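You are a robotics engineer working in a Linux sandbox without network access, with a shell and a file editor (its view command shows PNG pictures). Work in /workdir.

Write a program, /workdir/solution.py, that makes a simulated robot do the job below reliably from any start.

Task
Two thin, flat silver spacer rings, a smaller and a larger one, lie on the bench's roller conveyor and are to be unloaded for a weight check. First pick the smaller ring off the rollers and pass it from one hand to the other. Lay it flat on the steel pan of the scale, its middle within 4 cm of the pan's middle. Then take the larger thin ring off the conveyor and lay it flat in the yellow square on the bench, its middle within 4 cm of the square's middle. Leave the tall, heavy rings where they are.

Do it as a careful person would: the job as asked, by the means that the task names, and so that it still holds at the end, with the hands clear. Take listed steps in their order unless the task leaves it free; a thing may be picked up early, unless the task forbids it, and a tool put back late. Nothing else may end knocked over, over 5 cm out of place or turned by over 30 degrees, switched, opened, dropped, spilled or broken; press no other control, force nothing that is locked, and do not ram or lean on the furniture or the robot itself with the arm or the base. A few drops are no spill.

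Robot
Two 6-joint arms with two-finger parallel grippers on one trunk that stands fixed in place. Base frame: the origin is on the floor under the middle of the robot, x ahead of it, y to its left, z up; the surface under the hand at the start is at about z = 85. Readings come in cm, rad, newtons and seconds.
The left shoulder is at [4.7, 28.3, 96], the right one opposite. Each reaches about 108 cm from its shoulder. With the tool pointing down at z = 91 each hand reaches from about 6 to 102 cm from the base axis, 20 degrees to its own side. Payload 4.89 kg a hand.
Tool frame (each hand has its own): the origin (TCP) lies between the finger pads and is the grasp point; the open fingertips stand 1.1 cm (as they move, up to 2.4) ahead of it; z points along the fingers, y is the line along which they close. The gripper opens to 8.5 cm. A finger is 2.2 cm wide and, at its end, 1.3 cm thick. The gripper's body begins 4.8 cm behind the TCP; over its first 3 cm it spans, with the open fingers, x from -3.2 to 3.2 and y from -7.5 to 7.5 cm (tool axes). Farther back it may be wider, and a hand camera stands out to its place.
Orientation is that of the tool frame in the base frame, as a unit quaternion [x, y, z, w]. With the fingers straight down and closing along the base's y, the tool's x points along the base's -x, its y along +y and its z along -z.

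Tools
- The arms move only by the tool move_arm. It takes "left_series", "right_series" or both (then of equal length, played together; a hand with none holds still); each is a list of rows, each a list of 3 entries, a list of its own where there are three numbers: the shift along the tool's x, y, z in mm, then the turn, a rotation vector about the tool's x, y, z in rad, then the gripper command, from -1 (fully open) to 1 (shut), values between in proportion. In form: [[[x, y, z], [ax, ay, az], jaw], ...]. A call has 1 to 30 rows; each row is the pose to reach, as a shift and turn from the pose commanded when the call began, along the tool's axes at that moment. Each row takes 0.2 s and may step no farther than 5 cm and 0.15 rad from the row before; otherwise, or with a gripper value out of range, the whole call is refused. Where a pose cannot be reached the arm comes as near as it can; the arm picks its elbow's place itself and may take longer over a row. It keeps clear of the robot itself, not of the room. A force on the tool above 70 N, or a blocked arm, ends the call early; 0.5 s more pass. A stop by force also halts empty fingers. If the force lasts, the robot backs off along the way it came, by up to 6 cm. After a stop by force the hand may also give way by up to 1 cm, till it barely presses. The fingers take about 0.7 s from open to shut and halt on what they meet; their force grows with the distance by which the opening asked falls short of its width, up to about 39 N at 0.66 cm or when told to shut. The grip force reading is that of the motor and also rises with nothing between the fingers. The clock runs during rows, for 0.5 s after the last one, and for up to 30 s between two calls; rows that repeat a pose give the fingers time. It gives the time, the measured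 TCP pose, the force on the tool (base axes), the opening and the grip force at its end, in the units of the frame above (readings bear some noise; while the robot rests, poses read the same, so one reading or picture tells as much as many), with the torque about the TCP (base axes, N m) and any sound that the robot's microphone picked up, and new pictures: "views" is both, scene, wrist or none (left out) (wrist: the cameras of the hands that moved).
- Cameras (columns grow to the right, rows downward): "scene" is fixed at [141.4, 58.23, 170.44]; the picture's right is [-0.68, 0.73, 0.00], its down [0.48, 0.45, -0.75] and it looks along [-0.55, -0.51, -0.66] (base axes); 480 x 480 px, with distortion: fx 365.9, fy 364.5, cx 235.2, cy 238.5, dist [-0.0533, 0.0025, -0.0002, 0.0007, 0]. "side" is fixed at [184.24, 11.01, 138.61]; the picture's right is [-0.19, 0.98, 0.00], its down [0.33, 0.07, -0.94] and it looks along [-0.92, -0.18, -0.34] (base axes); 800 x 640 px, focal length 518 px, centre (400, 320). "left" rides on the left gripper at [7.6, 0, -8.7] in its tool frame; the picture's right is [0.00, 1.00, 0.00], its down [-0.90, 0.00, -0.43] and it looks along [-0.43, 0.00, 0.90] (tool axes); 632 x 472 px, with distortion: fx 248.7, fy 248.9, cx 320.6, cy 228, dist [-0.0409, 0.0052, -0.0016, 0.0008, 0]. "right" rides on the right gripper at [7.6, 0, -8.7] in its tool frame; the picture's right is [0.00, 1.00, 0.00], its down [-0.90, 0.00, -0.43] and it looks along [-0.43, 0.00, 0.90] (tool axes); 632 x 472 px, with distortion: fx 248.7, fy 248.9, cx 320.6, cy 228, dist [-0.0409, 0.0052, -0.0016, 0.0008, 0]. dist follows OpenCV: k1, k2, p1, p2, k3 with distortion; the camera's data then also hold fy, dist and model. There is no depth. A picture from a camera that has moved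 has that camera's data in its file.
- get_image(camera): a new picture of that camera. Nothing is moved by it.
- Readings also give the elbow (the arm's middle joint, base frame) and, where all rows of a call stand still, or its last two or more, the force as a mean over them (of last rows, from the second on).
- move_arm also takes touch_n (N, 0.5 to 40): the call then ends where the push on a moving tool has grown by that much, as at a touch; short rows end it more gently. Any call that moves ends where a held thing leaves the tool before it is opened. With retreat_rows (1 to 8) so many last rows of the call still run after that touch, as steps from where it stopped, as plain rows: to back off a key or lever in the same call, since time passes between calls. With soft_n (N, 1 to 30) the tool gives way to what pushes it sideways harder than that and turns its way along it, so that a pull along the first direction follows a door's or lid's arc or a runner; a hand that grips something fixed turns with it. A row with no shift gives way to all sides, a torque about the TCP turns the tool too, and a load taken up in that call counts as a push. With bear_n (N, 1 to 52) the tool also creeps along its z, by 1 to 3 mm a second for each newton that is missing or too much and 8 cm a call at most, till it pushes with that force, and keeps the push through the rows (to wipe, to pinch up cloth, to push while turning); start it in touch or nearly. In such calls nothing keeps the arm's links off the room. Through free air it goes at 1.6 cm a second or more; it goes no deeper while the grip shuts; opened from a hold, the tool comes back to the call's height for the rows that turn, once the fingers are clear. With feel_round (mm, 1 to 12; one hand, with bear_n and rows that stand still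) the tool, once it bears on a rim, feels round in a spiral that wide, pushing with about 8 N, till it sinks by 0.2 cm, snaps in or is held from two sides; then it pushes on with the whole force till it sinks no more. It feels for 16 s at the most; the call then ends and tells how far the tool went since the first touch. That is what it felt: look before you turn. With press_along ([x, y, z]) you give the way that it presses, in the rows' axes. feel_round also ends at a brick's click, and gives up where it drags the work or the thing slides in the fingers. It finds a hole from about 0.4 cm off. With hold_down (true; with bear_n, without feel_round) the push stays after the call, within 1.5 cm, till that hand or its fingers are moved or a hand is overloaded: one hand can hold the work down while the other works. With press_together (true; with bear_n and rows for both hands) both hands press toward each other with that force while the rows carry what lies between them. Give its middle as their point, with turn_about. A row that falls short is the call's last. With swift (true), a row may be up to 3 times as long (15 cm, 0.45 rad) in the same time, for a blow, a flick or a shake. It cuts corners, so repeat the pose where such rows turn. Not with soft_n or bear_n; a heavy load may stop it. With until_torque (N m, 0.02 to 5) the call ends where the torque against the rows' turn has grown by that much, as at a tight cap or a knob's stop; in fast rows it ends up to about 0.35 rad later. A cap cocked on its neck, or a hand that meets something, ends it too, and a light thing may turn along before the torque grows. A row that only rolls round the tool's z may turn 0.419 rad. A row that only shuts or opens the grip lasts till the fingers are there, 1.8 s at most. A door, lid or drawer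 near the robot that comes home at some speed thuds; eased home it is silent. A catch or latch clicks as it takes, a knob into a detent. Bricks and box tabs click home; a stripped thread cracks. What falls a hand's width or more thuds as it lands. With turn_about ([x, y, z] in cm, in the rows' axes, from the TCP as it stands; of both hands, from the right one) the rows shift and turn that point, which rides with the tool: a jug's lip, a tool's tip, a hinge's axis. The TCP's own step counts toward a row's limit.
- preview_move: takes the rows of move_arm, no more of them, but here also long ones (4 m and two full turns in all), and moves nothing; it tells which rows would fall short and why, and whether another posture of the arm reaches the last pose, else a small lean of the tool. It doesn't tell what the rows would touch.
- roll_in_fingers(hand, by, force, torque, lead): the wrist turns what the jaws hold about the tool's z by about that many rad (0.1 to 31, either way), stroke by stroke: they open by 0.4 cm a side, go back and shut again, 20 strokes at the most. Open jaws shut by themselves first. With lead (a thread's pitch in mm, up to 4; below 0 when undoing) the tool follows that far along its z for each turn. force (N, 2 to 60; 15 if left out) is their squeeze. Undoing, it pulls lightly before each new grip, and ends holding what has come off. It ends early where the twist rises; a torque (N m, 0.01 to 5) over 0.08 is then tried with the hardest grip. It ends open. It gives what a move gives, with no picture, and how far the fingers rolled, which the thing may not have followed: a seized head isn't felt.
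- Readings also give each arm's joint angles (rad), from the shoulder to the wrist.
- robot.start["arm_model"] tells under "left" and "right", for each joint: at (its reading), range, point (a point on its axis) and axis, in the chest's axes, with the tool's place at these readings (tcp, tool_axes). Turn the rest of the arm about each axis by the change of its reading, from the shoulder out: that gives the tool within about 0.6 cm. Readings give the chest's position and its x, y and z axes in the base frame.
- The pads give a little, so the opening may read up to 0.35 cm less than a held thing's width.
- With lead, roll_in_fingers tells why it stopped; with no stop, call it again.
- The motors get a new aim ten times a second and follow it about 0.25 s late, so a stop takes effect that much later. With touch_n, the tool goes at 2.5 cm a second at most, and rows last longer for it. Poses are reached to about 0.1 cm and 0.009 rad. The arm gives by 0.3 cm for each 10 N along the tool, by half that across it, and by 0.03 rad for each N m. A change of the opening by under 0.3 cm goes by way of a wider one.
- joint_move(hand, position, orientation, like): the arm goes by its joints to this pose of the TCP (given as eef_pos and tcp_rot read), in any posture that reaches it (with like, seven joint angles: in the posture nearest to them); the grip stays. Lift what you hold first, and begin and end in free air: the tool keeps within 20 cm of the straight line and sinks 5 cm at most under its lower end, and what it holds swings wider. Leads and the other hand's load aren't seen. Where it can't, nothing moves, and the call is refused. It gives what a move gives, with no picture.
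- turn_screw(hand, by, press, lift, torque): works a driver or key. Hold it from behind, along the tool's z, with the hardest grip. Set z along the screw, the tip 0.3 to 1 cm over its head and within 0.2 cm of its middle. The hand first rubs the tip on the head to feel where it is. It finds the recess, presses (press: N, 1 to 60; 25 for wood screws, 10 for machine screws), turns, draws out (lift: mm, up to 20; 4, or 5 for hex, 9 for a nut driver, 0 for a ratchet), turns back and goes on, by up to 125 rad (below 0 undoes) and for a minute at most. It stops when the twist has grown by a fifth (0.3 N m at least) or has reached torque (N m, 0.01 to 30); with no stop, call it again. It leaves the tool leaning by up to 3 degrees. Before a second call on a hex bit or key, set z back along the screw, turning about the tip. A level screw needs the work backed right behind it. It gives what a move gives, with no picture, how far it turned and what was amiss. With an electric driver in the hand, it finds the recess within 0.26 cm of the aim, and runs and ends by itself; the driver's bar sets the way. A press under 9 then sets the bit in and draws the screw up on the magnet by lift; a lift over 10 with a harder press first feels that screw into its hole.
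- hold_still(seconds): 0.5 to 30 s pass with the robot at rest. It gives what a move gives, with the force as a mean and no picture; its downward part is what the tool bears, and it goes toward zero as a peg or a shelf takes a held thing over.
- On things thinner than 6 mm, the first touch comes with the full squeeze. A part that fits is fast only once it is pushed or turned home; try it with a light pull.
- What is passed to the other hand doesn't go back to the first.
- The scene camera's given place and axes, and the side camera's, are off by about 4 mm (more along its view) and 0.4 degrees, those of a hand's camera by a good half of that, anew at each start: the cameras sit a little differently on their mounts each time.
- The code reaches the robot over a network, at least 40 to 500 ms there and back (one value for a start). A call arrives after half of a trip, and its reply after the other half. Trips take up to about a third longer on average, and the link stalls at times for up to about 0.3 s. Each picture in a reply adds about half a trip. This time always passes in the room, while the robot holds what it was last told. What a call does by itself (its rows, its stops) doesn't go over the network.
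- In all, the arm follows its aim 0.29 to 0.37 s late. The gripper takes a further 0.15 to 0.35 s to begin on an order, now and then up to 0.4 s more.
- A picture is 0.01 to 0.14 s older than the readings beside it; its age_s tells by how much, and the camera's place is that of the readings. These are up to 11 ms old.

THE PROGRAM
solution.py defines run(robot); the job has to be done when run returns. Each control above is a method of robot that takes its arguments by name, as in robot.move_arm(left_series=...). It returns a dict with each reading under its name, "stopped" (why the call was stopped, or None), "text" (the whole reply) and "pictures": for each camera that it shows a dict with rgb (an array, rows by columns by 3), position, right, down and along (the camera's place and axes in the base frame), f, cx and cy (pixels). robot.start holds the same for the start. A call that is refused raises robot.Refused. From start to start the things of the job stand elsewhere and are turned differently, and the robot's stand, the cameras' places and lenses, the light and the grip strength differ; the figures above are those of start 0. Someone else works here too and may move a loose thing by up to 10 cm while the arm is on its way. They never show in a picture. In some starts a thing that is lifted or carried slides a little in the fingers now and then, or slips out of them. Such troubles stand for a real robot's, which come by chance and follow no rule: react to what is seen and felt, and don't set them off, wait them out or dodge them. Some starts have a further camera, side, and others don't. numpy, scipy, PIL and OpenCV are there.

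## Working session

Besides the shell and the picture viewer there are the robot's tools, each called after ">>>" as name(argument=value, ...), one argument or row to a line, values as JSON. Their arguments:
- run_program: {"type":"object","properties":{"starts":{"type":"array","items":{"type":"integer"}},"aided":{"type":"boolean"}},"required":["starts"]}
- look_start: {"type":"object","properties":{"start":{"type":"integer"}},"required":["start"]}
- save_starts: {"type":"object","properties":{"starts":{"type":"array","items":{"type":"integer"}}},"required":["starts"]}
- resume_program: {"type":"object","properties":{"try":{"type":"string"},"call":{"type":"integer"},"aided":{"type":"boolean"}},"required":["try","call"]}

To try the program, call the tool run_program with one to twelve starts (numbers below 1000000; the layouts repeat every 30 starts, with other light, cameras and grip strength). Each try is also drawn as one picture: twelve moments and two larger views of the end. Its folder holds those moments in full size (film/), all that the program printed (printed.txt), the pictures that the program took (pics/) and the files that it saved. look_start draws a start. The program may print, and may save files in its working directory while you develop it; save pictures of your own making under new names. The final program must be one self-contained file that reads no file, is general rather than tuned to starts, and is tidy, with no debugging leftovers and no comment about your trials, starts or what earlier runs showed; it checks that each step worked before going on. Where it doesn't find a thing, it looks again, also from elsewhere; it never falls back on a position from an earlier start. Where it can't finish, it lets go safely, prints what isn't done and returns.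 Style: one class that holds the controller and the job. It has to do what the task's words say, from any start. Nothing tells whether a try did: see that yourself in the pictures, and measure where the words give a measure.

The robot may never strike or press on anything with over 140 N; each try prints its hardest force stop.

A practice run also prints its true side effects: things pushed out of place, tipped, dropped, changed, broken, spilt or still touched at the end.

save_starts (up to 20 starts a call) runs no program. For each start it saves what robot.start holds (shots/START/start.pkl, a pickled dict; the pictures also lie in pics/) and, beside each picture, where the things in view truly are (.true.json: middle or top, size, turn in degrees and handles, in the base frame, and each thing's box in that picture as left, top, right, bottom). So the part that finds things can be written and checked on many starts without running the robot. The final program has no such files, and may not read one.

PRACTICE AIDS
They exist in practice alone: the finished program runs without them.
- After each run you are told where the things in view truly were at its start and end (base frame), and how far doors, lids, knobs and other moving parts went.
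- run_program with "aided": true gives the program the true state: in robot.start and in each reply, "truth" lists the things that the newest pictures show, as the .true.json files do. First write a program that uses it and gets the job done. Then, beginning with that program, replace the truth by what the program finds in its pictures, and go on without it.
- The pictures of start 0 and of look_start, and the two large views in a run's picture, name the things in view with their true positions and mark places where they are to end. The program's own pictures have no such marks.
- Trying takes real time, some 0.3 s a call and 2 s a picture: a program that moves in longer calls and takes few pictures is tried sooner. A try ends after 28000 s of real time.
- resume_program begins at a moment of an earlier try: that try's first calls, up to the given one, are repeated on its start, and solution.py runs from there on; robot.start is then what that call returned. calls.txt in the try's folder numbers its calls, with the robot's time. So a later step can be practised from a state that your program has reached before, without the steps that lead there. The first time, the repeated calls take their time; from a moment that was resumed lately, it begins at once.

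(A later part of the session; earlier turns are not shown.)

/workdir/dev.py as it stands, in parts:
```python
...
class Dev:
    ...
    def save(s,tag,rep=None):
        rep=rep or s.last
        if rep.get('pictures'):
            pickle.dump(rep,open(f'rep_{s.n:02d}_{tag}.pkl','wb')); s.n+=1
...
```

>>> run_program(
  starts=[1021,1022,1023,1024,1025,1026,1027,1028,1029],
  aided=false,
)

```text
start 1021: the program ran to its end; ended at 163 s after 85 calls; force stops 0; side effects: none; picture: runs/024_start1021/film.png
truly, at the start (base frame, cm): small spacer ring middle [89.9, 36.0, 91.4], turned 176.0 degrees; scale pan top [84.5, -48.5, 91.0], turned -90.0 degrees; large spacer ring middle [77.6, 53.0, 91.4], turned 44.0 degrees; yellow square top [79.0, -9.0, 85.0], turned -90.0 degrees; track start button middle [66.0, 13.7, 91.7], slid to -0.0 (shut 0.0, open 0.4); track stop button middle [71.5, 13.7, 91.7], slid to -0.0 (shut 0.0, open 0.4); track direction switch middle [78.5, 13.7, 92.3], turned to 0.0 degrees (shut 0.0, open 70.0); thirty-fourth bench conveyor roller middle [84.0, 24.5, 89.4], turned to 0.0 degrees (shut 0.0, open 360.0); thirty-third bench conveyor roller middle [84.0, 29.1, 89.4], turned to 0.2 degrees (shut 0.0, open 360.0); thirty-second bench conveyor roller middle [84.0, 33.6, 89.4], turned to -0.0 degrees (shut 0.0, open 360.0); track power switch middle [87.5, 13.7, 92.3], turned to 70.0 degrees (shut 0.0, open 70.0); thirty-first bench conveyor roller middle [84.0, 38.2, 89.4], turned to -0.0 degrees (shut 0.0, open 360.0)
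truly, at the end (base frame, cm): small spacer ring middle [84.8, -48.4, 91.4], turned 137.0 degrees; scale pan top [84.5, -48.5, 91.0], turned -90.0 degrees; large spacer ring middle [79.5, -8.8, 85.4], turned 25.0 degrees; yellow square top [79.0, -9.0, 85.0], turned -90.0 degrees; tare button middle [65.7, -56.0, 89.2], slid to -0.0 (shut 0.0, open 0.2); track start button middle [66.0, 13.7, 91.7], slid to -0.0 (shut 0.0, open 0.4); thirtieth bench conveyor roller middle [84.0, 42.8, 89.4], turned to -0.0 degrees (shut 0.0, open 360.0); thirty-first bench conveyor roller middle [84.0, 38.2, 89.4], turned to -0.0 degrees (shut 0.0, open 360.0); twenty-ninth bench conveyor roller middle [84.0, 47.4, 89.4], turned to -0.0 degrees (shut 0.0, open 360.0); bench scale middle [82.2, -48.5, 88.0], turned -90.0 degrees; track stop button middle [71.5, 13.7, 91.7], slid to -0.0 (shut 0.0, open 0.4); thirty-second bench conveyor roller middle [84.0, 33.6, 89.4], turned to -0.0 degrees (shut 0.0, open 360.0); tool drawer middle [52.2, -37.0, 72.0], slid to 0.0 (shut 0.0, open 38.0); twenty-eighth bench conveyor roller middle [84.0, 51.9, 89.4], turned to -0.0 degrees (shut 0.0, open 360.0); thirty-third bench conveyor roller middle [84.0, 29.1, 89.4], turned to 0.2 degrees (shut 0.0, open 360.0); twenty-seventh bench conveyor roller middle [84.0, 56.5, 89.4], turned to -0.1 degrees (shut 0.0, open 360.0)
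truly, parts that move: track start button slides from 0 (shut) to 4 (open) mm: -0 at the start, -0 to -0 on the way, -0 at the end; track stop button slides from 0 (shut) to 4 (open) mm: -0 at the start, -0 to -0 on the way, -0 at the end; track direction switch turns from 0 (shut) to 70 (open) degrees: 0 at the start, 0 to 0 on the way, 0 at the end; thirty-fourth bench conveyor roller turns from 0 (shut) to 360 (open) degrees: 0 at the start, 0 to 0 on the way, 0 at the end; thirty-third bench conveyor roller turns from 0 (shut) to 360 (open) degrees: 0.2 at the start, 0.2 to 0.2 on the way, 0.2 at the end; thirty-second bench conveyor roller turns from 0 (shut) to 360 (open) degrees: -0 at the start, -0 to -0 on the way, -0 at the end; track power switch turns from 0 (shut) to 70 (open) degrees: 70 at the start, 70 to 70 on the way, 70 at the end; thirty-first bench conveyor roller turns from 0 (shut) to 360 (open) degrees: -0 at the start, -0 to -0 on the way, -0 at the end
Both rings are in place.

start 1022: the program ran to its end; ended at 167 s after 83 calls; force stops 0; side effects: none; picture: runs/024_start1022/film.png
truly, at the start (base frame, cm): small spacer ring middle [91.5, 30.1, 91.4], turned -45.0 degrees; scale pan top [84.5, -48.5, 91.0], turned -90.0 degrees; large spacer ring middle [92.8, 51.8, 91.4], turned -30.0 degrees; yellow square top [79.0, -9.0, 85.0], turned -90.0 degrees; track start button middle [66.0, 13.7, 91.7], slid to -0.0 (shut 0.0, open 0.4); track stop button middle [71.5, 13.7, 91.7], slid to -0.0 (shut 0.0, open 0.4); track direction switch middle [78.5, 13.7, 92.3], turned to 0.0 degrees (shut 0.0, open 70.0); thirty-third bench conveyor roller middle [84.0, 29.1, 89.4], turned to -0.8 degrees (shut 0.0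, open 360.0); thirty-second bench conveyor roller middle [84.0, 33.6, 89.4], turned to -0.0 degrees (shut 0.0, open 360.0); thirty-fourth bench conveyor roller middle [84.0, 24.5, 89.4], turned to -0.1 degrees (shut 0.0, open 360.0); thirty-first bench conveyor roller middle [84.0, 38.2, 89.4], turned to -0.0 degrees (shut 0.0, open 360.0); thirtieth bench conveyor roller middle [84.0, 42.8, 89.4], turned to -0.0 degrees (shut 0.0, open 360.0); twenty-ninth bench conveyor roller middle [84.0, 47.4, 89.4], turned to -0.0 degrees (shut 0.0, open 360.0); track power switch middle [87.5, 13.7, 92.3], turned to 70.0 degrees (shut 0.0, open 70.0); twenty-eighth bench conveyor roller middle [84.0, 51.9, 89.4], turned to -0.0 degrees (shut 0.0, open 360.0)
truly, at the end (base frame, cm): small spacer ring middle [84.5, -48.2, 91.4], turned -77.0 degrees; scale pan top [84.5, -48.5, 91.0], turned -90.0 degrees; large spacer ring middle [79.7, -8.8, 85.4], turned -70.0 degrees; yellow square top [79.0, -9.0, 85.0], turned -90.0 degrees; tare button middle [65.7, -56.0, 89.2], slid to -0.0 (shut 0.0, open 0.2); track start button middle [66.0, 13.7, 91.7], slid to -0.0 (shut 0.0, open 0.4); thirtieth bench conveyor roller middle [84.0, 42.8, 89.4], turned to -0.0 degrees (shut 0.0, open 360.0); thirty-first bench conveyor roller middle [84.0, 38.2, 89.4], turned to -0.0 degrees (shut 0.0, open 360.0); bench scale middle [82.2, -48.5, 88.0], turned -90.0 degrees; twenty-ninth bench conveyor roller middle [84.0, 47.4, 89.4], turned to 0.0 degrees (shut 0.0, open 360.0); track stop button middle [71.5, 13.7, 91.7], slid to -0.0 (shut 0.0, open 0.4); thirty-second bench conveyor roller middle [84.0, 33.6, 89.4], turned to -0.0 degrees (shut 0.0, open 360.0); twenty-eighth bench conveyor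 roller middle [84.0, 51.9, 89.4], turned to -0.0 degrees (shut 0.0, open 360.0); thirty-third bench conveyor roller middle [84.0, 29.1, 89.4], turned to -0.8 degrees (shut 0.0, open 360.0); twenty-seventh bench conveyor roller middle [84.0, 56.5, 89.4], turned to -0.0 degrees (shut 0.0, open 360.0); thirty-fourth bench conveyor roller middle [84.0, 24.5, 89.4], turned to 12.0 degrees (shut 0.0, open 360.0)
truly, parts that move: track start button slides from 0 (shut) to 4 (open) mm: -0 at the start, -0 to -0 on the way, -0 at the end; track stop button slides from 0 (shut) to 4 (open) mm: -0 at the start, -0 to -0 on the way, -0 at the end; track direction switch turns from 0 (shut) to 70 (open) degrees: 0 at the start, 0 to 0 on the way, 0 at the end; thirty-third bench conveyor roller turns from 0 (shut) to 360 (open) degrees: -0.8 at the start, -0.8 to -0.8 on the way, -0.8 at the end; thirty-second bench conveyor roller turns from 0 (shut) to 360 (open) degrees: -0 at the start, -0 to -0 on the way, -0 at the end; thirty-fourth bench conveyor roller turns from 0 (shut) to 360 (open) degrees: -0.1 at the start, -0.1 to 12 on the way, 12 at the end; thirty-first bench conveyor roller turns from 0 (shut) to 360 (open) degrees: -0 at the start, -0 to -0 on the way, -0 at the end; thirtieth bench conveyor roller turns from 0 (shut) to 360 (open) degrees: -0 at the start, -0 to -0 on the way, -0 at the end
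Both rings are in place.

start 1023: the program ran to its end; ended at 158 s after 84 calls; force stops 0; side effects: none; picture: runs/024_start1023/film.png
truly, at the start (base frame, cm): small spacer ring middle [86.5, 28.5, 91.4], turned -131.0 degrees; scale pan top [79.5, -53.5, 91.0], turned -90.0 degrees; large spacer ring middle [72.5, 46.9, 91.4], turned -104.0 degrees; yellow square top [74.0, -14.0, 85.0], turned -90.0 degrees; thirty-first bench conveyor roller middle [79.0, 33.2, 89.4], turned to -0.0 degrees (shut 0.0, open 360.0); thirty-second bench conveyor roller middle [79.0, 28.6, 89.4], turned to 0.0 degrees (shut 0.0, open 360.0); thirtieth bench conveyor roller middle [79.0, 37.8, 89.4], turned to -0.0 degrees (shut 0.0, open 360.0); thirty-third bench conveyor roller middle [79.0, 24.1, 89.4], turned to -0.0 degrees (shut 0.0, open 360.0); twenty-ninth bench conveyor roller middle [79.0, 42.4, 89.4], turned to 0.0 degrees (shut 0.0, open 360.0); track start button middle [61.0, 8.7, 91.7], slid to -0.0 (shut 0.0, open 0.4); thirty-fourth bench conveyor roller middle [79.0, 19.5, 89.4], turned to 0.0 degrees (shut 0.0, open 360.0); track stop button middle [66.5, 8.7, 91.7], slid to -0.0 (shut 0.0, open 0.4); twenty-eighth bench conveyor roller middle [79.0, 46.9, 89.4], turned to -0.0 degrees (shut 0.0, open 360.0); track direction switch middle [73.5, 8.7, 92.3], turned to 0.0 degrees (shut 0.0, open 70.0); twenty-seventh bench conveyor roller middle [79.0, 51.5, 89.4], turned to 0.0 degrees (shut 0.0, open 360.0); twenty-sixth bench conveyor roller middle [79.0, 56.1, 89.4], turned to 0.0 degrees (shut 0.0, open 360.0)
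truly, at the end (base frame, cm): small spacer ring middle [79.4, -53.3, 91.4], turned -172.0 degrees; scale pan top [79.5, -53.5, 91.0], turned -90.0 degrees; large spacer ring middle [74.3, -13.9, 85.4], turned -127.0 degrees; yellow square top [74.0, -14.0, 85.0], turned -90.0 degrees; tare button middle [60.7, -61.0, 89.2], slid to -0.0 (shut 0.0, open 0.2); twenty-ninth bench conveyor roller middle [79.0, 42.4, 89.4], turned to 0.0 degrees (shut 0.0, open 360.0); thirtieth bench conveyor roller middle [79.0, 37.8, 89.4], turned to -0.0 degrees (shut 0.0, open 360.0); twenty-eighth bench conveyor roller middle [79.0, 46.9, 89.4], turned to -0.0 degrees (shut 0.0, open 360.0); thirty-first bench conveyor roller middle [79.0, 33.2, 89.4], turned to -0.0 degrees (shut 0.0, open 360.0); twenty-seventh bench conveyor roller middle [79.0, 51.5, 89.4], turned to -0.5 degrees (shut 0.0, open 360.0); bench scale middle [77.2, -53.5, 88.0], turned -90.0 degrees; thirty-second bench conveyor roller middle [79.0, 28.6, 89.4], turned to 0.0 degrees (shut 0.0, open 360.0); twenty-sixth bench conveyor roller middle [79.0, 56.1, 89.4], turned to 0.0 degrees (shut 0.0, open 360.0); thirty-third bench conveyor roller middle [79.0, 24.1, 89.4], turned to -0.0 degrees (shut 0.0, open 360.0); twenty-fifth bench conveyor roller middle [79.0, 60.7, 89.4], turned to 0.0 degrees (shut 0.0, open 360.0); track start button middle [61.0, 8.7, 91.7], slid to -0.0 (shut 0.0, open 0.4)
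truly, parts that move: thirty-first bench conveyor roller turns from 0 (shut) to 360 (open) degrees: -0 at the start, -0 to -0 on the way, -0 at the end; thirty-second bench conveyor roller turns from 0 (shut) to 360 (open) degrees: 0 at the start, 0 to 0 on the way, 0 at the end; thirtieth bench conveyor roller turns from 0 (shut) to 360 (open) degrees: -0 at the start, -0 to -0 on the way, -0 at the end; thirty-third bench conveyor roller turns from 0 (shut) to 360 (open) degrees: -0 at the start, -0 to -0 on the way, -0 at the end; twenty-ninth bench conveyor roller turns from 0 (shut) to 360 (open) degrees: 0 at the start, 0 to 0 on the way, 0 at the end; track start button slides from 0 (shut) to 4 (open) mm: -0 at the start, -0 to -0 on the way, -0 at the end; thirty-fourth bench conveyor roller turns from 0 (shut) to 360 (open) degrees: 0 at the start, 0 to 0 on the way, 0 at the end; track stop button slides from 0 (shut) to 4 (open) mm: -0 at the start, -0 to -0 on the way, -0 at the end
Both rings are in place.

start 1024: the program ran to its end; ended at 209 s after 104 calls; force stops 0; side effects: none; picture: runs/024_start1024/film.png
truly, at the start (base frame, cm): small spacer ring middle [83.6, 28.4, 91.4], turned 85.0 degrees; scale pan top [84.5, -48.5, 91.0], turned -90.0 degrees; large spacer ring middle [85.0, 48.0, 91.4], turned -48.0 degrees; yellow square top [79.0, -9.0, 85.0], turned -90.0 degrees; track start button middle [66.0, 13.7, 91.7], slid to -0.0 (shut 0.0, open 0.4); track stop button middle [71.5, 13.7, 91.7], slid to -0.0 (shut 0.0, open 0.4); track direction switch middle [78.5, 13.7, 92.3], turned to 0.0 degrees (shut 0.0, open 70.0); thirty-fourth bench conveyor roller middle [84.0, 24.5, 89.4], turned to 0.0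 degrees (shut 0.0, open 360.0)
truly, at the end (base frame, cm): small spacer ring middle [84.2, -48.5, 91.4], turned 38.0 degrees; scale pan top [84.5, -48.5, 91.0], turned -90.0 degrees; large spacer ring middle [78.9, -8.8, 85.4], turned -66.0 degrees; yellow square top [79.0, -9.0, 85.0], turned -90.0 degrees; tare button middle [65.7, -56.0, 89.2], slid to -0.0 (shut 0.0, open 0.2); track start button middle [66.0, 13.7, 91.7], slid to -0.0 (shut 0.0, open 0.4); thirtieth bench conveyor roller middle [84.0, 42.8, 89.4], turned to -0.0 degrees (shut 0.0, open 360.0); thirty-first bench conveyor roller middle [84.0, 38.2, 89.4], turned to -0.0 degrees (shut 0.0, open 360.0); twenty-ninth bench conveyor roller middle [84.0, 47.4, 89.4], turned to -0.0 degrees (shut 0.0, open 360.0); bench scale middle [82.2, -48.5, 88.0], turned -90.0 degrees; track stop button middle [71.5, 13.7, 91.7], slid to -0.0 (shut 0.0, open 0.4); thirty-second bench conveyor roller middle [84.0, 33.6, 89.4], turned to -0.0 degrees (shut 0.0, open 360.0); twenty-eighth bench conveyor roller middle [84.0, 51.9, 89.4], turned to -0.0 degrees (shut 0.0, open 360.0); thirty-third bench conveyor roller middle [84.0, 29.1, 89.4], turned to -0.0 degrees (shut 0.0, open 360.0); twenty-seventh bench conveyor roller middle [84.0, 56.5, 89.4], turned to 0.2 degrees (shut 0.0, open 360.0); thirty-fourth bench conveyor roller middle [84.0, 24.5, 89.4], turned to 0.0 degrees (shut 0.0, open 360.0)
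truly, parts that move: track start button slides from 0 (shut) to 4 (open) mm: -0 at the start, -0 to -0 on the way, -0 at the end; track stop button slides from 0 (shut) to 4 (open) mm: -0 at the start, -0 to -0 on the way, -0 at the end; track direction switch turns from 0 (shut) to 70 (open) degrees: 0 at the start, 0 to 0 on the way, 0 at the end; thirty-fourth bench conveyor roller turns from 0 (shut) to 360 (open) degrees: 0 at the start, 0 to 0 on the way, 0 at the end; track power switch turns from 0 (shut) to 70 (open) degrees: 70 at the start, 70 to 70 on the way, 70 at the end; track emergency switch slides from 0 (shut) to 8 (open) mm: 0 at the start, 0 to 0 on the way, 0 at the end; tare button slides from 0 (shut) to 2 (open) mm: -0 at the start, -0 to -0 on the way, -0 at the end; tool drawer slides from 0 (shut) to 380 (open) mm: 0 at the start, 0 to 0 on the way, 0 at the end
The large ring has slipped out of the left hand.
The large ring has slipped out of the left hand.
Both rings are in place.

start 1025: the program ran to its end; ended at 229 s after 106 calls; force stops 0; side effects: none; picture: runs/024_start1025/film.png
truly, at the start (base frame, cm): small spacer ring middle [93.5, 33.3, 91.4], turned 104.0 degrees; scale pan top [84.5, -48.5, 91.0], turned -90.0 degrees; large spacer ring middle [92.8, 52.8, 91.4], turned 116.0 degrees; yellow square top [79.0, -9.0, 85.0], turned -90.0 degrees; track start button middle [66.0, 13.7, 91.7], slid to -0.0 (shut 0.0, open 0.4); track stop button middle [71.5, 13.7, 91.7], slid to -0.0 (shut 0.0, open 0.4); track direction switch middle [78.5, 13.7, 92.3], turned to 0.0 degrees (shut 0.0, open 70.0); thirty-second bench conveyor roller middle [84.0, 33.7, 89.4], turned to -0.0 degrees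 (shut 0.0, open 360.0); thirty-first bench conveyor roller middle [84.0, 38.2, 89.4], turned to 0.0 degrees (shut 0.0, open 360.0); thirty-third bench conveyor roller middle [84.0, 29.1, 89.4], turned to 0.0 degrees (shut 0.0, open 360.0); thirtieth bench conveyor roller middle [84.0, 42.8, 89.4], turned to -0.0 degrees (shut 0.0, open 360.0); thirty-fourth bench conveyor roller middle [84.0, 24.5, 89.4], turned to 0.0 degrees (shut 0.0, open 360.0); twenty-ninth bench conveyor roller middle [84.0, 47.4, 89.4], turned to -0.0 degrees (shut 0.0, open 360.0)
truly, at the end (base frame, cm): small spacer ring middle [84.2, -48.5, 91.4], turned 66.0 degrees; scale pan top [84.5, -48.5, 91.0], turned -90.0 degrees; large spacer ring middle [79.5, -8.5, 85.4], turned 77.0 degrees; yellow square top [79.0, -9.0, 85.0], turned -90.0 degrees; tare button middle [65.7, -56.0, 89.2], slid to -0.0 (shut 0.0, open 0.2); track start button middle [66.0, 13.7, 91.7], slid to -0.0 (shut 0.0, open 0.4); thirtieth bench conveyor roller middle [84.0, 42.8, 89.4], turned to -0.0 degrees (shut 0.0, open 360.0); thirty-first bench conveyor roller middle [84.0, 38.2, 89.4], turned to -0.0 degrees (shut 0.0, open 360.0); bench scale middle [82.3, -48.5, 88.0], turned -90.0 degrees; twenty-ninth bench conveyor roller middle [84.0, 47.4, 89.4], turned to -0.0 degrees (shut 0.0, open 360.0); track stop button middle [71.5, 13.7, 91.7], slid to -0.0 (shut 0.0, open 0.4); thirty-second bench conveyor roller middle [84.0, 33.7, 89.4], turned to -0.0 degrees (shut 0.0, open 360.0); twenty-eighth bench conveyor roller middle [84.0, 52.0, 89.4], turned to -0.0 degrees (shut 0.0, open 360.0); thirty-third bench conveyor roller middle [84.0, 29.1, 89.4], turned to 0.0 degrees (shut 0.0, open 360.0); twenty-seventh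 bench conveyor roller middle [84.0, 56.5, 89.4], turned to -0.2 degrees (shut 0.0, open 360.0); thirty-fourth bench conveyor roller middle [84.0, 24.5, 89.4], turned to 0.0 degrees (shut 0.0, open 360.0)
truly, parts that move: track start button slides from 0 (shut) to 4 (open) mm: -0 at the start, -0 to -0 on the way, -0 at the end; track stop button slides from 0 (shut) to 4 (open) mm: -0 at the start, -0 to -0 on the way, -0 at the end; track direction switch turns from 0 (shut) to 70 (open) degrees: 0 at the start, 0 to 0 on the way, 0 at the end; thirty-second bench conveyor roller turns from 0 (shut) to 360 (open) degrees: -0 at the start, -0 to -0 on the way, -0 at the end; thirty-first bench conveyor roller turns from 0 (shut) to 360 (open) degrees: 0 at the start, 0 to 0 on the way, -0 at the end; thirty-third bench conveyor roller turns from 0 (shut) to 360 (open) degrees: 0 at the start, 0 to 0 on the way, 0 at the end; thirtieth bench conveyor roller turns from 0 (shut) to 360 (open) degrees: -0 at the start, -0 to -0 on the way, -0 at the end; thirty-fourth bench conveyor roller turns from 0 (shut) to 360 (open) degrees: 0 at the start, 0 to 0 on the way, 0 at the end
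The small ring has slipped out of the left hand.
The large ring has slipped out of the left hand.
Both rings are in place.

start 1026: the program ran to its end; ended at 196 s after 83 calls; force stops 0; side effects: none; picture: runs/024_start1026/film.png
truly, at the start (base frame, cm): small spacer ring middle [75.3, 23.5, 91.4], turned -162.0 degrees; scale pan top [84.5, -53.5, 91.0], turned -90.0 degrees; large spacer ring middle [80.0, 47.5, 91.4], turned 13.0 degrees; yellow square top [79.0, -14.0, 85.0], turned -90.0 degrees; track start button middle [66.0, 8.7, 91.7], slid to -0.0 (shut 0.0, open 0.4); track stop button middle [71.5, 8.7, 91.7], slid to -0.0 (shut 0.0, open 0.4); track direction switch middle [78.5, 8.7, 92.3], turned to 0.0 degrees (shut 0.0, open 70.0); thirty-fourth bench conveyor roller middle [84.0, 19.5, 89.4], turned to -0.0 degrees (shut 0.0, open 360.0); thirty-third bench conveyor roller middle [84.0, 24.1, 89.4], turned to -0.0 degrees (shut 0.0, open 360.0); thirty-second bench conveyor roller middle [84.0, 28.6, 89.4], turned to -0.0 degrees (shut 0.0, open 360.0); thirty-first bench conveyor roller middle [84.0, 33.2, 89.4], turned to -0.0 degrees (shut 0.0, open 360.0)
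truly, at the end (base frame, cm): small spacer ring middle [84.1, -53.2, 91.4], turned 156.0 degrees; scale pan top [84.5, -53.5, 91.0], turned -90.0 degrees; large spacer ring middle [79.2, -13.5, 85.4], turned 46.0 degrees; yellow square top [79.0, -14.0, 85.0], turned -90.0 degrees; tare button middle [65.7, -61.0, 89.2], slid to -0.0 (shut 0.0, open 0.2); twenty-ninth bench conveyor roller middle [84.0, 42.4, 89.4], turned to 0.0 degrees (shut 0.0, open 360.0); thirtieth bench conveyor roller middle [84.0, 37.8, 89.4], turned to -0.0 degrees (shut 0.0, open 360.0); twenty-eighth bench conveyor roller middle [84.0, 46.9, 89.4], turned to -0.0 degrees (shut 0.0, open 360.0); thirty-first bench conveyor roller middle [84.0, 33.2, 89.4], turned to -0.0 degrees (shut 0.0, open 360.0); twenty-seventh bench conveyor roller middle [84.0, 51.5, 89.4], turned to -0.5 degrees (shut 0.0, open 360.0); bench scale middle [82.2, -53.5, 88.0], turned -90.0 degrees; thirty-second bench conveyor roller middle [84.0, 28.6, 89.4], turned to 0.0 degrees (shut 0.0, open 360.0); track start button middle [66.0, 8.7, 91.7], slid to -0.0 (shut 0.0, open 0.4); twenty-sixth bench conveyor roller middle [84.0, 56.1, 89.4], turned to 0.0 degrees (shut 0.0, open 360.0); thirty-third bench conveyor roller middle [84.0, 24.1, 89.4], turned to -0.0 degrees (shut 0.0, open 360.0); twenty-fifth bench conveyor roller middle [84.0, 60.7, 89.4], turned to 0.0 degrees (shut 0.0, open 360.0)
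truly, parts that move: track start button slides from 0 (shut) to 4 (open) mm: -0 at the start, -0 to -0 on the way, -0 at the end; track stop button slides from 0 (shut) to 4 (open) mm: -0 at the start, -0 to -0 on the way, -0 at the end; track direction switch turns from 0 (shut) to 70 (open) degrees: 0 at the start, 0 to 0 on the way, 0 at the end; thirty-fourth bench conveyor roller turns from 0 (shut) to 360 (open) degrees: -0 at the start, -0 to -0 on the way, -0 at the end; thirty-third bench conveyor roller turns from 0 (shut) to 360 (open) degrees: -0 at the start, -0 to -0 on the way, -0 at the end; thirty-second bench conveyor roller turns from 0 (shut) to 360 (open) degrees: -0 at the start, -0 to -0 on the way, 0 at the end; thirty-first bench conveyor roller turns from 0 (shut) to 360 (open) degrees: -0 at the start, -0 to -0 on the way, -0 at the end; track power switch turns from 0 (shut) to 70 (open) degrees: 70 at the start, 70 to 70 on the way, 70 at the end
Both rings are in place.

start 1027: the program ran to its end; ended at 154 s after 83 calls; force stops 0; side effects: none; picture: runs/024_start1027/film.png
truly, at the start (base frame, cm): small spacer ring middle [87.9, 29.4, 91.4], turned 146.0 degrees; scale pan top [79.5, -48.5, 91.0], turned -90.0 degrees; large spacer ring middle [80.9, 50.4, 91.4], turned -122.0 degrees; yellow square top [74.0, -9.0, 85.0], turned -90.0 degrees; track start button middle [61.0, 13.7, 91.7], slid to -0.0 (shut 0.0, open 0.4); track stop button middle [66.5, 13.7, 91.7], slid to -0.0 (shut 0.0, open 0.4); track direction switch middle [73.5, 13.7, 92.3], turned to 0.0 degrees (shut 0.0, open 70.0); thirty-fourth bench conveyor roller middle [79.0, 24.5, 89.4], turned to 0.0 degrees (shut 0.0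, open 360.0); thirty-third bench conveyor roller middle [79.0, 29.1, 89.4], turned to -0.0 degrees (shut 0.0, open 360.0); thirty-second bench conveyor roller middle [79.0, 33.6, 89.4], turned to -0.0 degrees (shut 0.0, open 360.0); thirty-first bench conveyor roller middle [79.0, 38.2, 89.4], turned to -0.0 degrees (shut 0.0, open 360.0); track power switch middle [82.5, 13.7, 92.3], turned to 70.0 degrees (shut 0.0, open 70.0); thirtieth bench conveyor roller middle [79.0, 42.8, 89.4], turned to -0.0 degrees (shut 0.0, open 360.0); tare button middle [60.7, -56.0, 89.2], slid to -0.0 (shut 0.0, open 0.2); twenty-ninth bench conveyor roller middle [79.0, 47.4, 89.4], turned to 0.0 degrees (shut 0.0, open 360.0)
truly, at the end (base frame, cm): small spacer ring middle [79.5, -48.4, 91.4], turned 109.0 degrees; scale pan top [79.5, -48.5, 91.0], turned -90.0 degrees; large spacer ring middle [74.4, -8.7, 85.4], turned -165.0 degrees; yellow square top [74.0, -9.0, 85.0], turned -90.0 degrees; tare button middle [60.7, -56.0, 89.2], slid to -0.0 (shut 0.0, open 0.2); thirtieth bench conveyor roller middle [79.0, 42.8, 89.4], turned to -0.0 degrees (shut 0.0, open 360.0); thirty-first bench conveyor roller middle [79.0, 38.2, 89.4], turned to -0.0 degrees (shut 0.0, open 360.0); twenty-ninth bench conveyor roller middle [79.0, 47.4, 89.4], turned to 0.0 degrees (shut 0.0, open 360.0); track start button middle [61.0, 13.7, 91.7], slid to -0.0 (shut 0.0, open 0.4); bench scale middle [77.2, -48.5, 88.0], turned -90.0 degrees; thirty-second bench conveyor roller middle [79.0, 33.6, 89.4], turned to -2.6 degrees (shut 0.0, open 360.0); twenty-eighth bench conveyor roller middle [79.0, 51.9, 89.4], turned to 0.0 degrees (shut 0.0, open 360.0); thirty-third bench conveyor roller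 middle [79.0, 29.1, 89.4], turned to -0.0 degrees (shut 0.0, open 360.0); track stop button middle [66.5, 13.7, 91.7], slid to -0.0 (shut 0.0, open 0.4); twenty-seventh bench conveyor roller middle [79.0, 56.5, 89.4], turned to -0.0 degrees (shut 0.0, open 360.0); thirty-fourth bench conveyor roller middle [79.0, 24.5, 89.4], turned to -0.0 degrees (shut 0.0, open 360.0)
truly, parts that move: track start button slides from 0 (shut) to 4 (open) mm: -0 at the start, -0 to -0 on the way, -0 at the end; track stop button slides from 0 (shut) to 4 (open) mm: -0 at the start, -0 to -0 on the way, -0 at the end; track direction switch turns from 0 (shut) to 70 (open) degrees: 0 at the start, 0 to 0 on the way, 0 at the end; thirty-fourth bench conveyor roller turns from 0 (shut) to 360 (open) degrees: 0 at the start, 0 to 0 on the way, -0 at the end; thirty-third bench conveyor roller turns from 0 (shut) to 360 (open) degrees: -0 at the start, -0 to -0 on the way, -0 at the end; thirty-second bench conveyor roller turns from 0 (shut) to 360 (open) degrees: -0 at the start, -2.6 to -0 on the way, -2.6 at the end; thirty-first bench conveyor roller turns from 0 (shut) to 360 (open) degrees: -0 at the start, -0 to -0 on the way, -0 at the end; track power switch turns from 0 (shut) to 70 (open) degrees: 70 at the start, 70 to 70 on the way, 70 at the end
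Both rings are in place.

start 1028: the program ran to its end; ended at 264 s after 127 calls; force stops 0; side effects: none; picture: runs/024_start1028/film.png
truly, at the start (base frame, cm): small spacer ring middle [88.3, 32.2, 91.4], turned -177.0 degrees; scale pan top [79.5, -48.5, 91.0], turned -90.0 degrees; large spacer ring middle [84.4, 51.7, 91.4], turned -23.0 degrees; yellow square top [74.0, -9.0, 85.0], turned -90.0 degrees; track start button middle [61.0, 13.7, 91.7], slid to -0.0 (shut 0.0, open 0.4); track stop button middle [66.5, 13.7, 91.7], slid to -0.0 (shut 0.0, open 0.4); track direction switch middle [73.5, 13.7, 92.3], turned to 0.0 degrees (shut 0.0, open 70.0); thirty-third bench conveyor roller middle [79.0, 29.1, 89.4], turned to 0.0 degrees (shut 0.0, open 360.0); thirty-second bench conveyor roller middle [79.0, 33.7, 89.4], turned to 0.0 degrees (shut 0.0, open 360.0); thirty-fourth bench conveyor roller middle [79.0, 24.5, 89.4], turned to 0.0 degrees (shut 0.0, open 360.0); thirty-first bench conveyor roller middle [79.0, 38.2, 89.4], turned to -0.1 degrees (shut 0.0, open 360.0); thirtieth bench conveyor roller middle [79.0, 42.8, 89.4], turned to -0.0 degrees (shut 0.0, open 360.0); twenty-ninth bench conveyor roller middle [79.0, 47.4, 89.4], turned to -0.0 degrees (shut 0.0, open 360.0); track power switch middle [82.5, 13.7, 92.3], turned to 70.0 degrees (shut 0.0, open 70.0); twenty-eighth bench conveyor roller middle [79.0, 52.0, 89.4], turned to -0.0 degrees (shut 0.0, open 360.0)
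truly, at the end (base frame, cm): small spacer ring middle [79.4, -48.5, 91.4], turned 116.0 degrees; scale pan top [79.5, -48.5, 91.0], turned -90.0 degrees; large spacer ring middle [74.3, -8.8, 85.4], turned -67.0 degrees; yellow square top [74.0, -9.0, 85.0], turned -90.0 degrees; tare button middle [60.7, -56.0, 89.2], slid to -0.0 (shut 0.0, open 0.2); thirtieth bench conveyor roller middle [79.0, 42.8, 89.4], turned to -0.1 degrees (shut 0.0, open 360.0); thirty-first bench conveyor roller middle [79.0, 38.2, 89.4], turned to -0.1 degrees (shut 0.0, open 360.0); twenty-ninth bench conveyor roller middle [79.0, 47.4, 89.4], turned to 0.3 degrees (shut 0.0, open 360.0); track start button middle [61.0, 13.7, 91.7], slid to -0.0 (shut 0.0, open 0.4); bench scale middle [77.3, -48.5, 88.0], turned -90.0 degrees; thirty-second bench conveyor roller middle [79.0, 33.7, 89.4], turned to -0.0 degrees (shut 0.0, open 360.0); twenty-eighth bench conveyor roller middle [79.0, 52.0, 89.4], turned to -0.0 degrees (shut 0.0, open 360.0); thirty-third bench conveyor roller middle [79.0, 29.1, 89.4], turned to 0.0 degrees (shut 0.0, open 360.0); track stop button middle [66.5, 13.7, 91.7], slid to -0.0 (shut 0.0, open 0.4); twenty-seventh bench conveyor roller middle [79.0, 56.5, 89.4], turned to 0.0 degrees (shut 0.0, open 360.0); thirty-fourth bench conveyor roller middle [79.0, 24.5, 89.4], turned to 0.0 degrees (shut 0.0, open 360.0)
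truly, parts that move: track start button slides from 0 (shut) to 4 (open) mm: -0 at the start, -0 to -0 on the way, -0 at the end; track stop button slides from 0 (shut) to 4 (open) mm: -0 at the start, -0 to -0 on the way, -0 at the end; track direction switch turns from 0 (shut) to 70 (open) degrees: 0 at the start, 0 to 0 on the way, 0 at the end; thirty-third bench conveyor roller turns from 0 (shut) to 360 (open) degrees: 0 at the start, 0 to 0 on the way, 0 at the end; thirty-second bench conveyor roller turns from 0 (shut) to 360 (open) degrees: 0 at the start, 0 to 0 on the way, -0 at the end; thirty-fourth bench conveyor roller turns from 0 (shut) to 360 (open) degrees: 0 at the start, 0 to 0 on the way, 0 at the end; thirty-first bench conveyor roller turns from 0 (shut) to 360 (open) degrees: -0.1 at the start, -0.1 to -0.1 on the way, -0.1 at the end; thirtieth bench conveyor roller turns from 0 (shut) to 360 (open) degrees: -0 at the start, -0.1 to -0 on the way, -0.1 at the end
The small ring has slipped out of the left hand.
The small ring has slipped out of the left hand.
The small ring has slipped out of the left hand.
The small ring is no longer where it was seen.
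Both rings are in place.

start 1029: the program ran to its end; ended at 229 s after 118 calls; force stops 0; side effects: none; picture: runs/024_start1029/film.png
truly, at the start (base frame, cm): small spacer ring middle [70.2, 46.0, 91.4], turned -29.0 degrees; scale pan top [79.5, -48.5, 91.0], turned -90.0 degrees; large spacer ring middle [88.5, 53.1, 91.4], turned 86.0 degrees; yellow square top [74.0, -9.0, 85.0], turned -90.0 degrees; track start button middle [61.0, 13.7, 91.7], slid to -0.0 (shut 0.0, open 0.4); track stop button middle [66.5, 13.7, 91.7], slid to -0.0 (shut 0.0, open 0.4); thirty-second bench conveyor roller middle [79.0, 33.6, 89.4], turned to -0.0 degrees (shut 0.0, open 360.0); thirty-first bench conveyor roller middle [79.0, 38.2, 89.4], turned to -0.0 degrees (shut 0.0, open 360.0); thirty-third bench conveyor roller middle [79.0, 29.1, 89.4], turned to -0.0 degrees (shut 0.0, open 360.0); thirtieth bench conveyor roller middle [79.0, 42.8, 89.4], turned to 0.0 degrees (shut 0.0, open 360.0); track direction switch middle [73.5, 13.7, 92.3], turned to 0.0 degrees (shut 0.0, open 70.0); thirty-fourth bench conveyor roller middle [79.0, 24.5, 89.4], turned to 0.0 degrees (shut 0.0, open 360.0); twenty-ninth bench conveyor roller middle [79.0, 47.4, 89.4], turned to -0.0 degrees (shut 0.0, open 360.0); twenty-eighth bench conveyor roller middle [79.0, 51.9, 89.4], turned to -0.0 degrees (shut 0.0, open 360.0); track power switch middle [82.5, 13.7, 92.3], turned to 70.0 degrees (shut 0.0, open 70.0); twenty-seventh bench conveyor roller middle [79.0, 56.5, 89.4], turned to 0.0 degrees (shut 0.0, open 360.0)
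truly, at the end (base frame, cm): small spacer ring middle [79.3, -48.3, 91.4], turned -82.0 degrees; scale pan top [79.5, -48.5, 91.0], turned -90.0 degrees; large spacer ring middle [74.3, -8.7, 85.4], turned 49.0 degrees; yellow square top [74.0, -9.0, 85.0], turned -90.0 degrees; tare button middle [60.7, -56.0, 89.2], slid to -0.0 (shut 0.0, open 0.2); thirtieth bench conveyor roller middle [79.0, 42.8, 89.4], turned to 0.0 degrees (shut 0.0, open 360.0); thirty-first bench conveyor roller middle [79.0, 38.2, 89.4], turned to -0.0 degrees (shut 0.0, open 360.0); bench scale middle [77.2, -48.5, 88.0], turned -90.0 degrees; twenty-ninth bench conveyor roller middle [79.0, 47.4, 89.4], turned to 0.0 degrees (shut 0.0, open 360.0); track start button middle [61.0, 13.7, 91.7], slid to -0.0 (shut 0.0, open 0.4); thirty-second bench conveyor roller middle [79.0, 33.6, 89.4], turned to -0.0 degrees (shut 0.0, open 360.0); twenty-eighth bench conveyor roller middle [79.0, 51.9, 89.4], turned to 9.3 degrees (shut 0.0, open 360.0); thirty-third bench conveyor roller middle [79.0, 29.1, 89.4], turned to -0.0 degrees (shut 0.0, open 360.0); track stop button middle [66.5, 13.7, 91.7], slid to -0.0 (shut 0.0, open 0.4); twenty-seventh bench conveyor roller middle [79.0, 56.5, 89.4], turned to -0.4 degrees (shut 0.0, open 360.0); thirty-fourth bench conveyor roller middle [79.0, 24.5, 89.4], turned to 0.0 degrees (shut 0.0, open 360.0)
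truly, parts that move: track start button slides from 0 (shut) to 4 (open) mm: -0 at the start, -0 to -0 on the way, -0 at the end; track stop button slides from 0 (shut) to 4 (open) mm: -0 at the start, -0 to -0 on the way, -0 at the end; thirty-second bench conveyor roller turns from 0 (shut) to 360 (open) degrees: -0 at the start, -0 to -0 on the way, -0 at the end; thirty-first bench conveyor roller turns from 0 (shut) to 360 (open) degrees: -0 at the start, -0 to -0 on the way, -0 at the end; thirty-third bench conveyor roller turns from 0 (shut) to 360 (open) degrees: -0 at the start, -0 to -0 on the way, -0 at the end; thirtieth bench conveyor roller turns from 0 (shut) to 360 (open) degrees: 0 at the start, 0 to 0 on the way, 0 at the end; track direction switch turns from 0 (shut) to 70 (open) degrees: 0 at the start, 0 to 0 on the way, 0 at the end; thirty-fourth bench conveyor roller turns from 0 (shut) to 360 (open) degrees: 0 at the start, 0 to 0 on the way, 0 at the end
The small ring has slipped out of the left hand.
The small ring has slipped out of the left hand.
The large ring has slipped out of the left hand.
Both rings are in place.
```

```bash
cd /workdir && cat > montage_handover2.py <<'E'
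import glob, os
from PIL import Image, ImageDraw
runs = sorted(glob.glob('runs/023_start*')+glob.glob('runs/024_start*'))
W,H=253,189
sheet=Image.new('RGB',(6*W,6*H))
for i,r in enumerate(runs):
    pics=[p for p in sorted(glob.glob(r+'/pics/*.png')) if not os.path.basename(p).startswith('000')]
    names=[os.path.basename(p) for p in pics]
    first_left=next(k for k,n in enumerate(names) if 'left' in n)
    k=next(k for k,n in enumerate(names) if k>first_left and 'right' in n)
    k2=next(j for j,n in enumerate(names) if j>k and 'right' in n)
    for c,j in enumerate((k,k2)):
        im=Image.open(pics[j]).convert('RGB').resize((W,H))
        ImageDraw.Draw(im).text((4,4),r[-4:]+' '+names[j],fill=(255,0,0))
        sheet.paste(im,(((i%3)*2+c)*W,(i//3)*H))
sheet.save('handover_sheet2.png')
runs = sorted(glob.glob('runs/02[234]_start*'))
sheet=Image.new('RGB',(6*260,5*260))
for i,r in enumerate(runs):
    im=Image.open(sorted(glob.glob(r+'/film/*.png'))[-1]).convert('RGB').resize((260,260))
    ImageDraw.Draw(im).text((4,4),r[-4:],fill=(255,0,0))
    sheet.paste(im,((i%6)*260,(i//6)*260))
sheet.save('ends_sheet.png')
E
python3 montage_handover2.py
echo "tries with slips: $(grep -l slipped runs/02[234]_start*/printed.txt | wc -l)"; echo "slips: $(cat runs/02[234]_start*/printed.txt | grep -c slipped)"; cat runs/02[234]_start*/printed.txt | sort | uniq -c
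python3 - <<'E'
import numpy as np
d={1012:((89.7,-43.4),(89.5,-43.5),(84.4,-3.8),(84,-4)),1013:((84.5,-48.4),(84.5,-48.5),(79.8,-9.2),(79,-9)),
1014:((79.7,-48.4),(79.5,-48.5),(74.6,-9.2),(74,-9)),1015:((84.1,-48.6),(84.5,-48.5),(79.2,-8.6),(79,-9)),
1016:((84.3,-53.5),(84.5,-53.5),(79.4,-13.8),(79,-14)),1017:((89.1,-48.5),(89.5,-48.5),(84,-8.8),(84,-9)),
1018:((84.3,-53.1),(84.5,-53.5),(79.5,-13.6),(79,-14)),1019:((89.2,-48.2),(89.5,-48.5),(84.5,-8.4),(84,-9)),
1020:((89.4,-53.5),(89.5,-53.5),(84.5,-13.9),(84,-14)),1021:((84.8,-48.4),(84.5,-48.5),(79.5,-8.8),(79,-9)),
1022:((84.5,-48.2),(84.5,-48.5),(79.7,-8.8),(79,-9)),1023:((79.4,-53.3),(79.5,-53.5),(74.3,-13.9),(74,-14)),
1024:((84.2,-48.5),(84.5,-48.5),(78.9,-8.8),(79,-9)),1025:((84.2,-48.5),(84.5,-48.5),(79.5,-8.5),(79,-9)),
1026:((84.1,-53.2),(84.5,-53.5),(79.2,-13.5),(79,-14)),1027:((79.5,-48.4),(79.5,-48.5),(74.4,-8.7),(74,-9)),
1028:((79.4,-48.5),(79.5,-48.5),(74.3,-8.8),(74,-9)),1029:((79.3,-48.3),(79.5,-48.5),(74.3,-8.7),(74,-9))}
v=np.array(list(d.values())); print(np.linalg.norm(v[:,0]-v[:,1],axis=1).max(), np.linalg.norm(v[:,2]-v[:,3],axis=1).max())
E
cmp solution.py runs/024_start1029/solution.py && echo unchanged
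```

```text
tries with slips: 11
slips: 30
     30 Both rings are in place.
     16 The large ring has slipped out of the left hand.
      1 The large ring has slipped out of the right hand.
      1 The left hand did not get hold of the small ring.
     12 The small ring has slipped out of the left hand.
      1 The small ring has slipped out of the right hand.
      1 The small ring is no longer where it was seen.
0.5000000000000028 0.8246211251235291
unchanged
```

View /workdir/handover_sheet2.png

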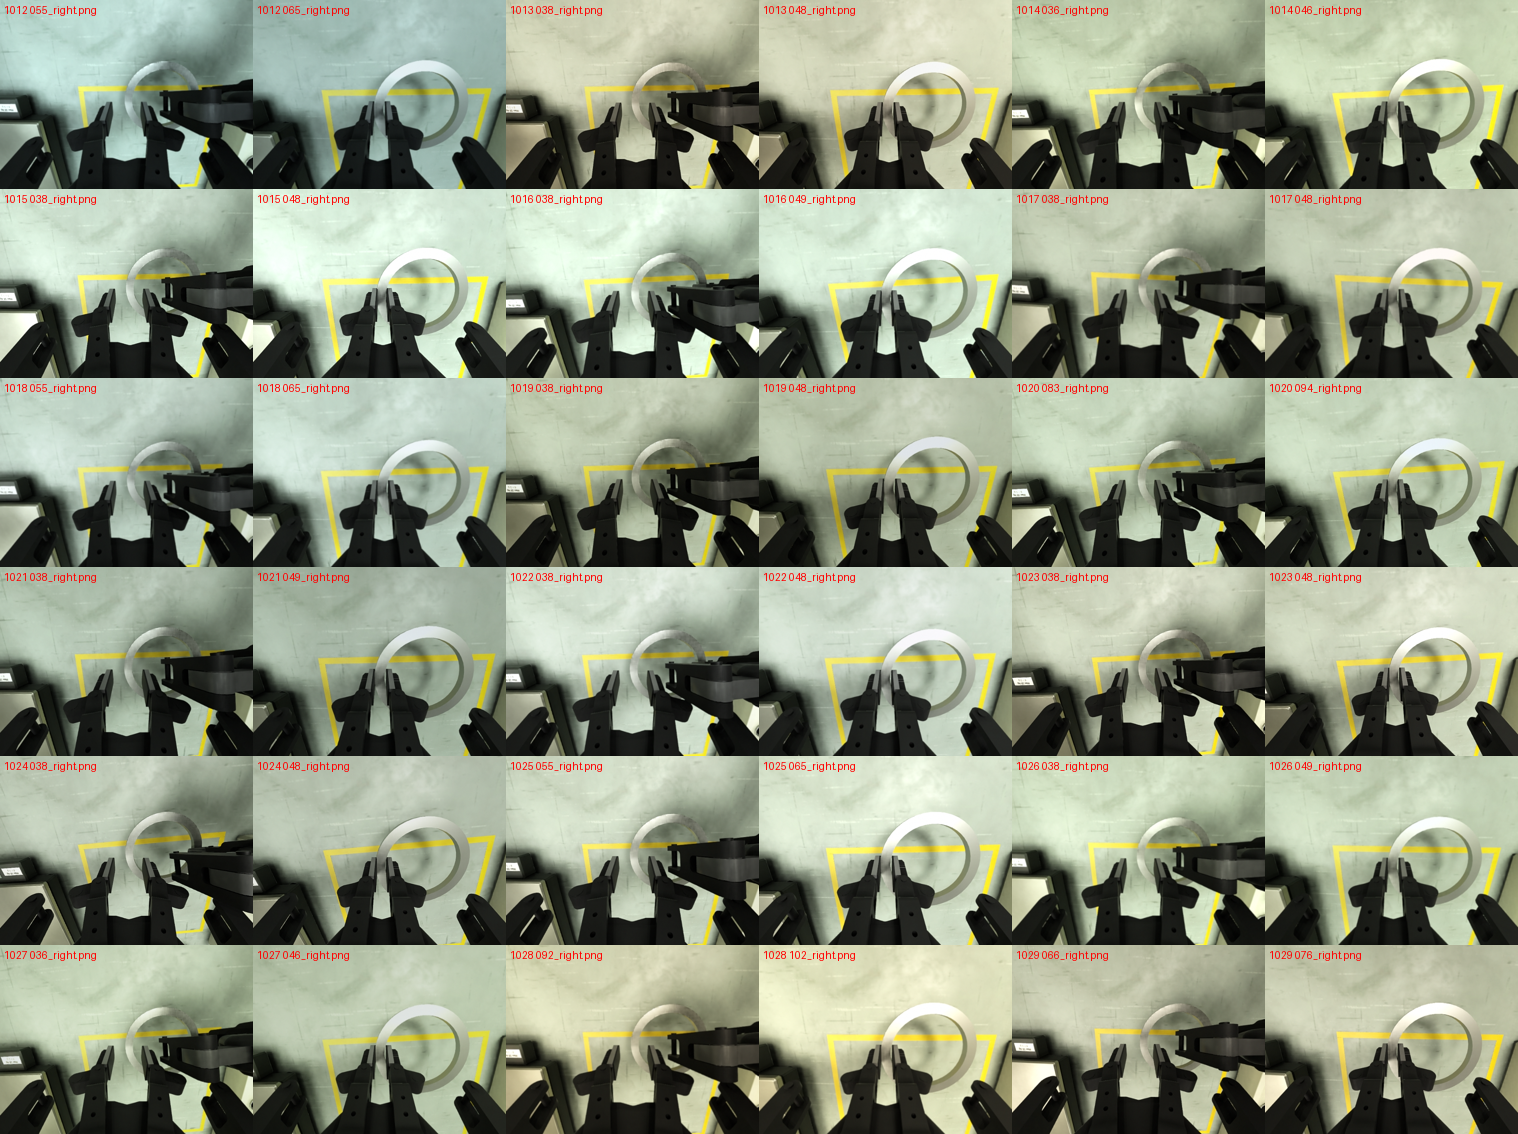

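View /workdir/ends_sheet.png

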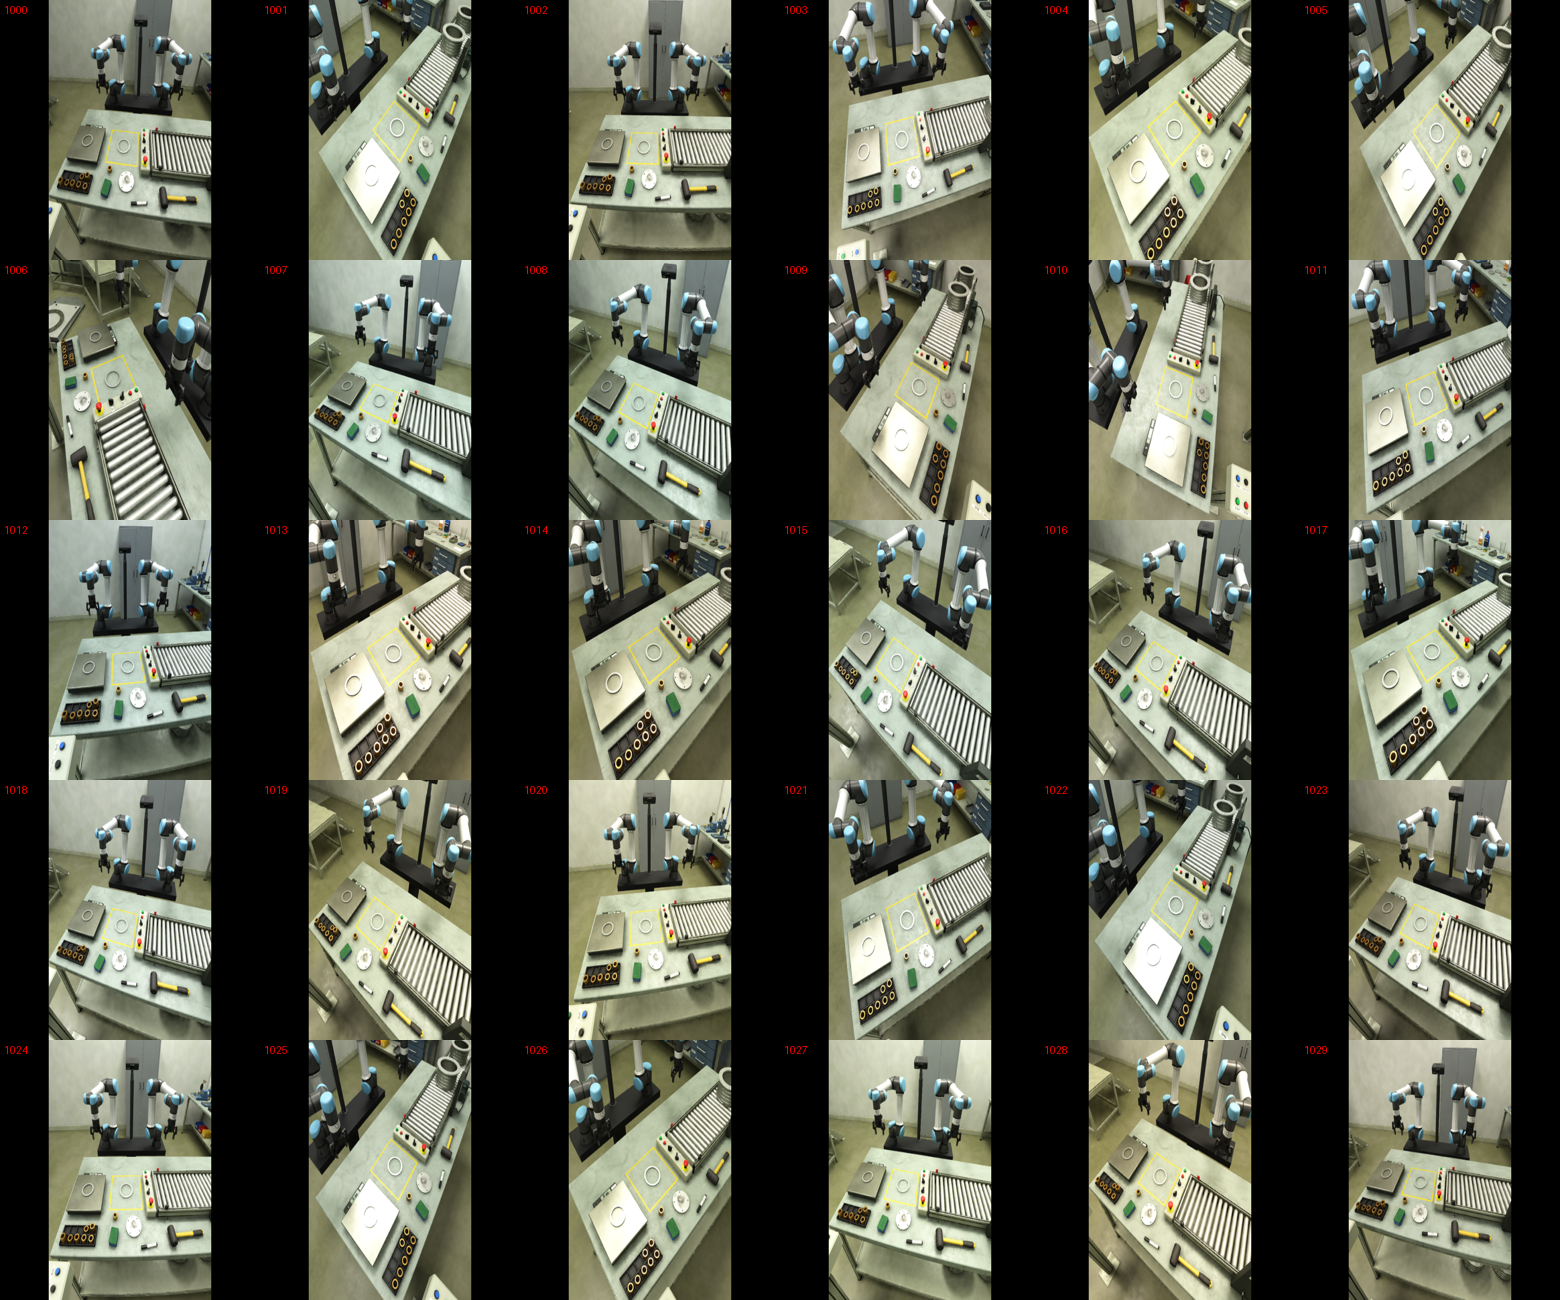

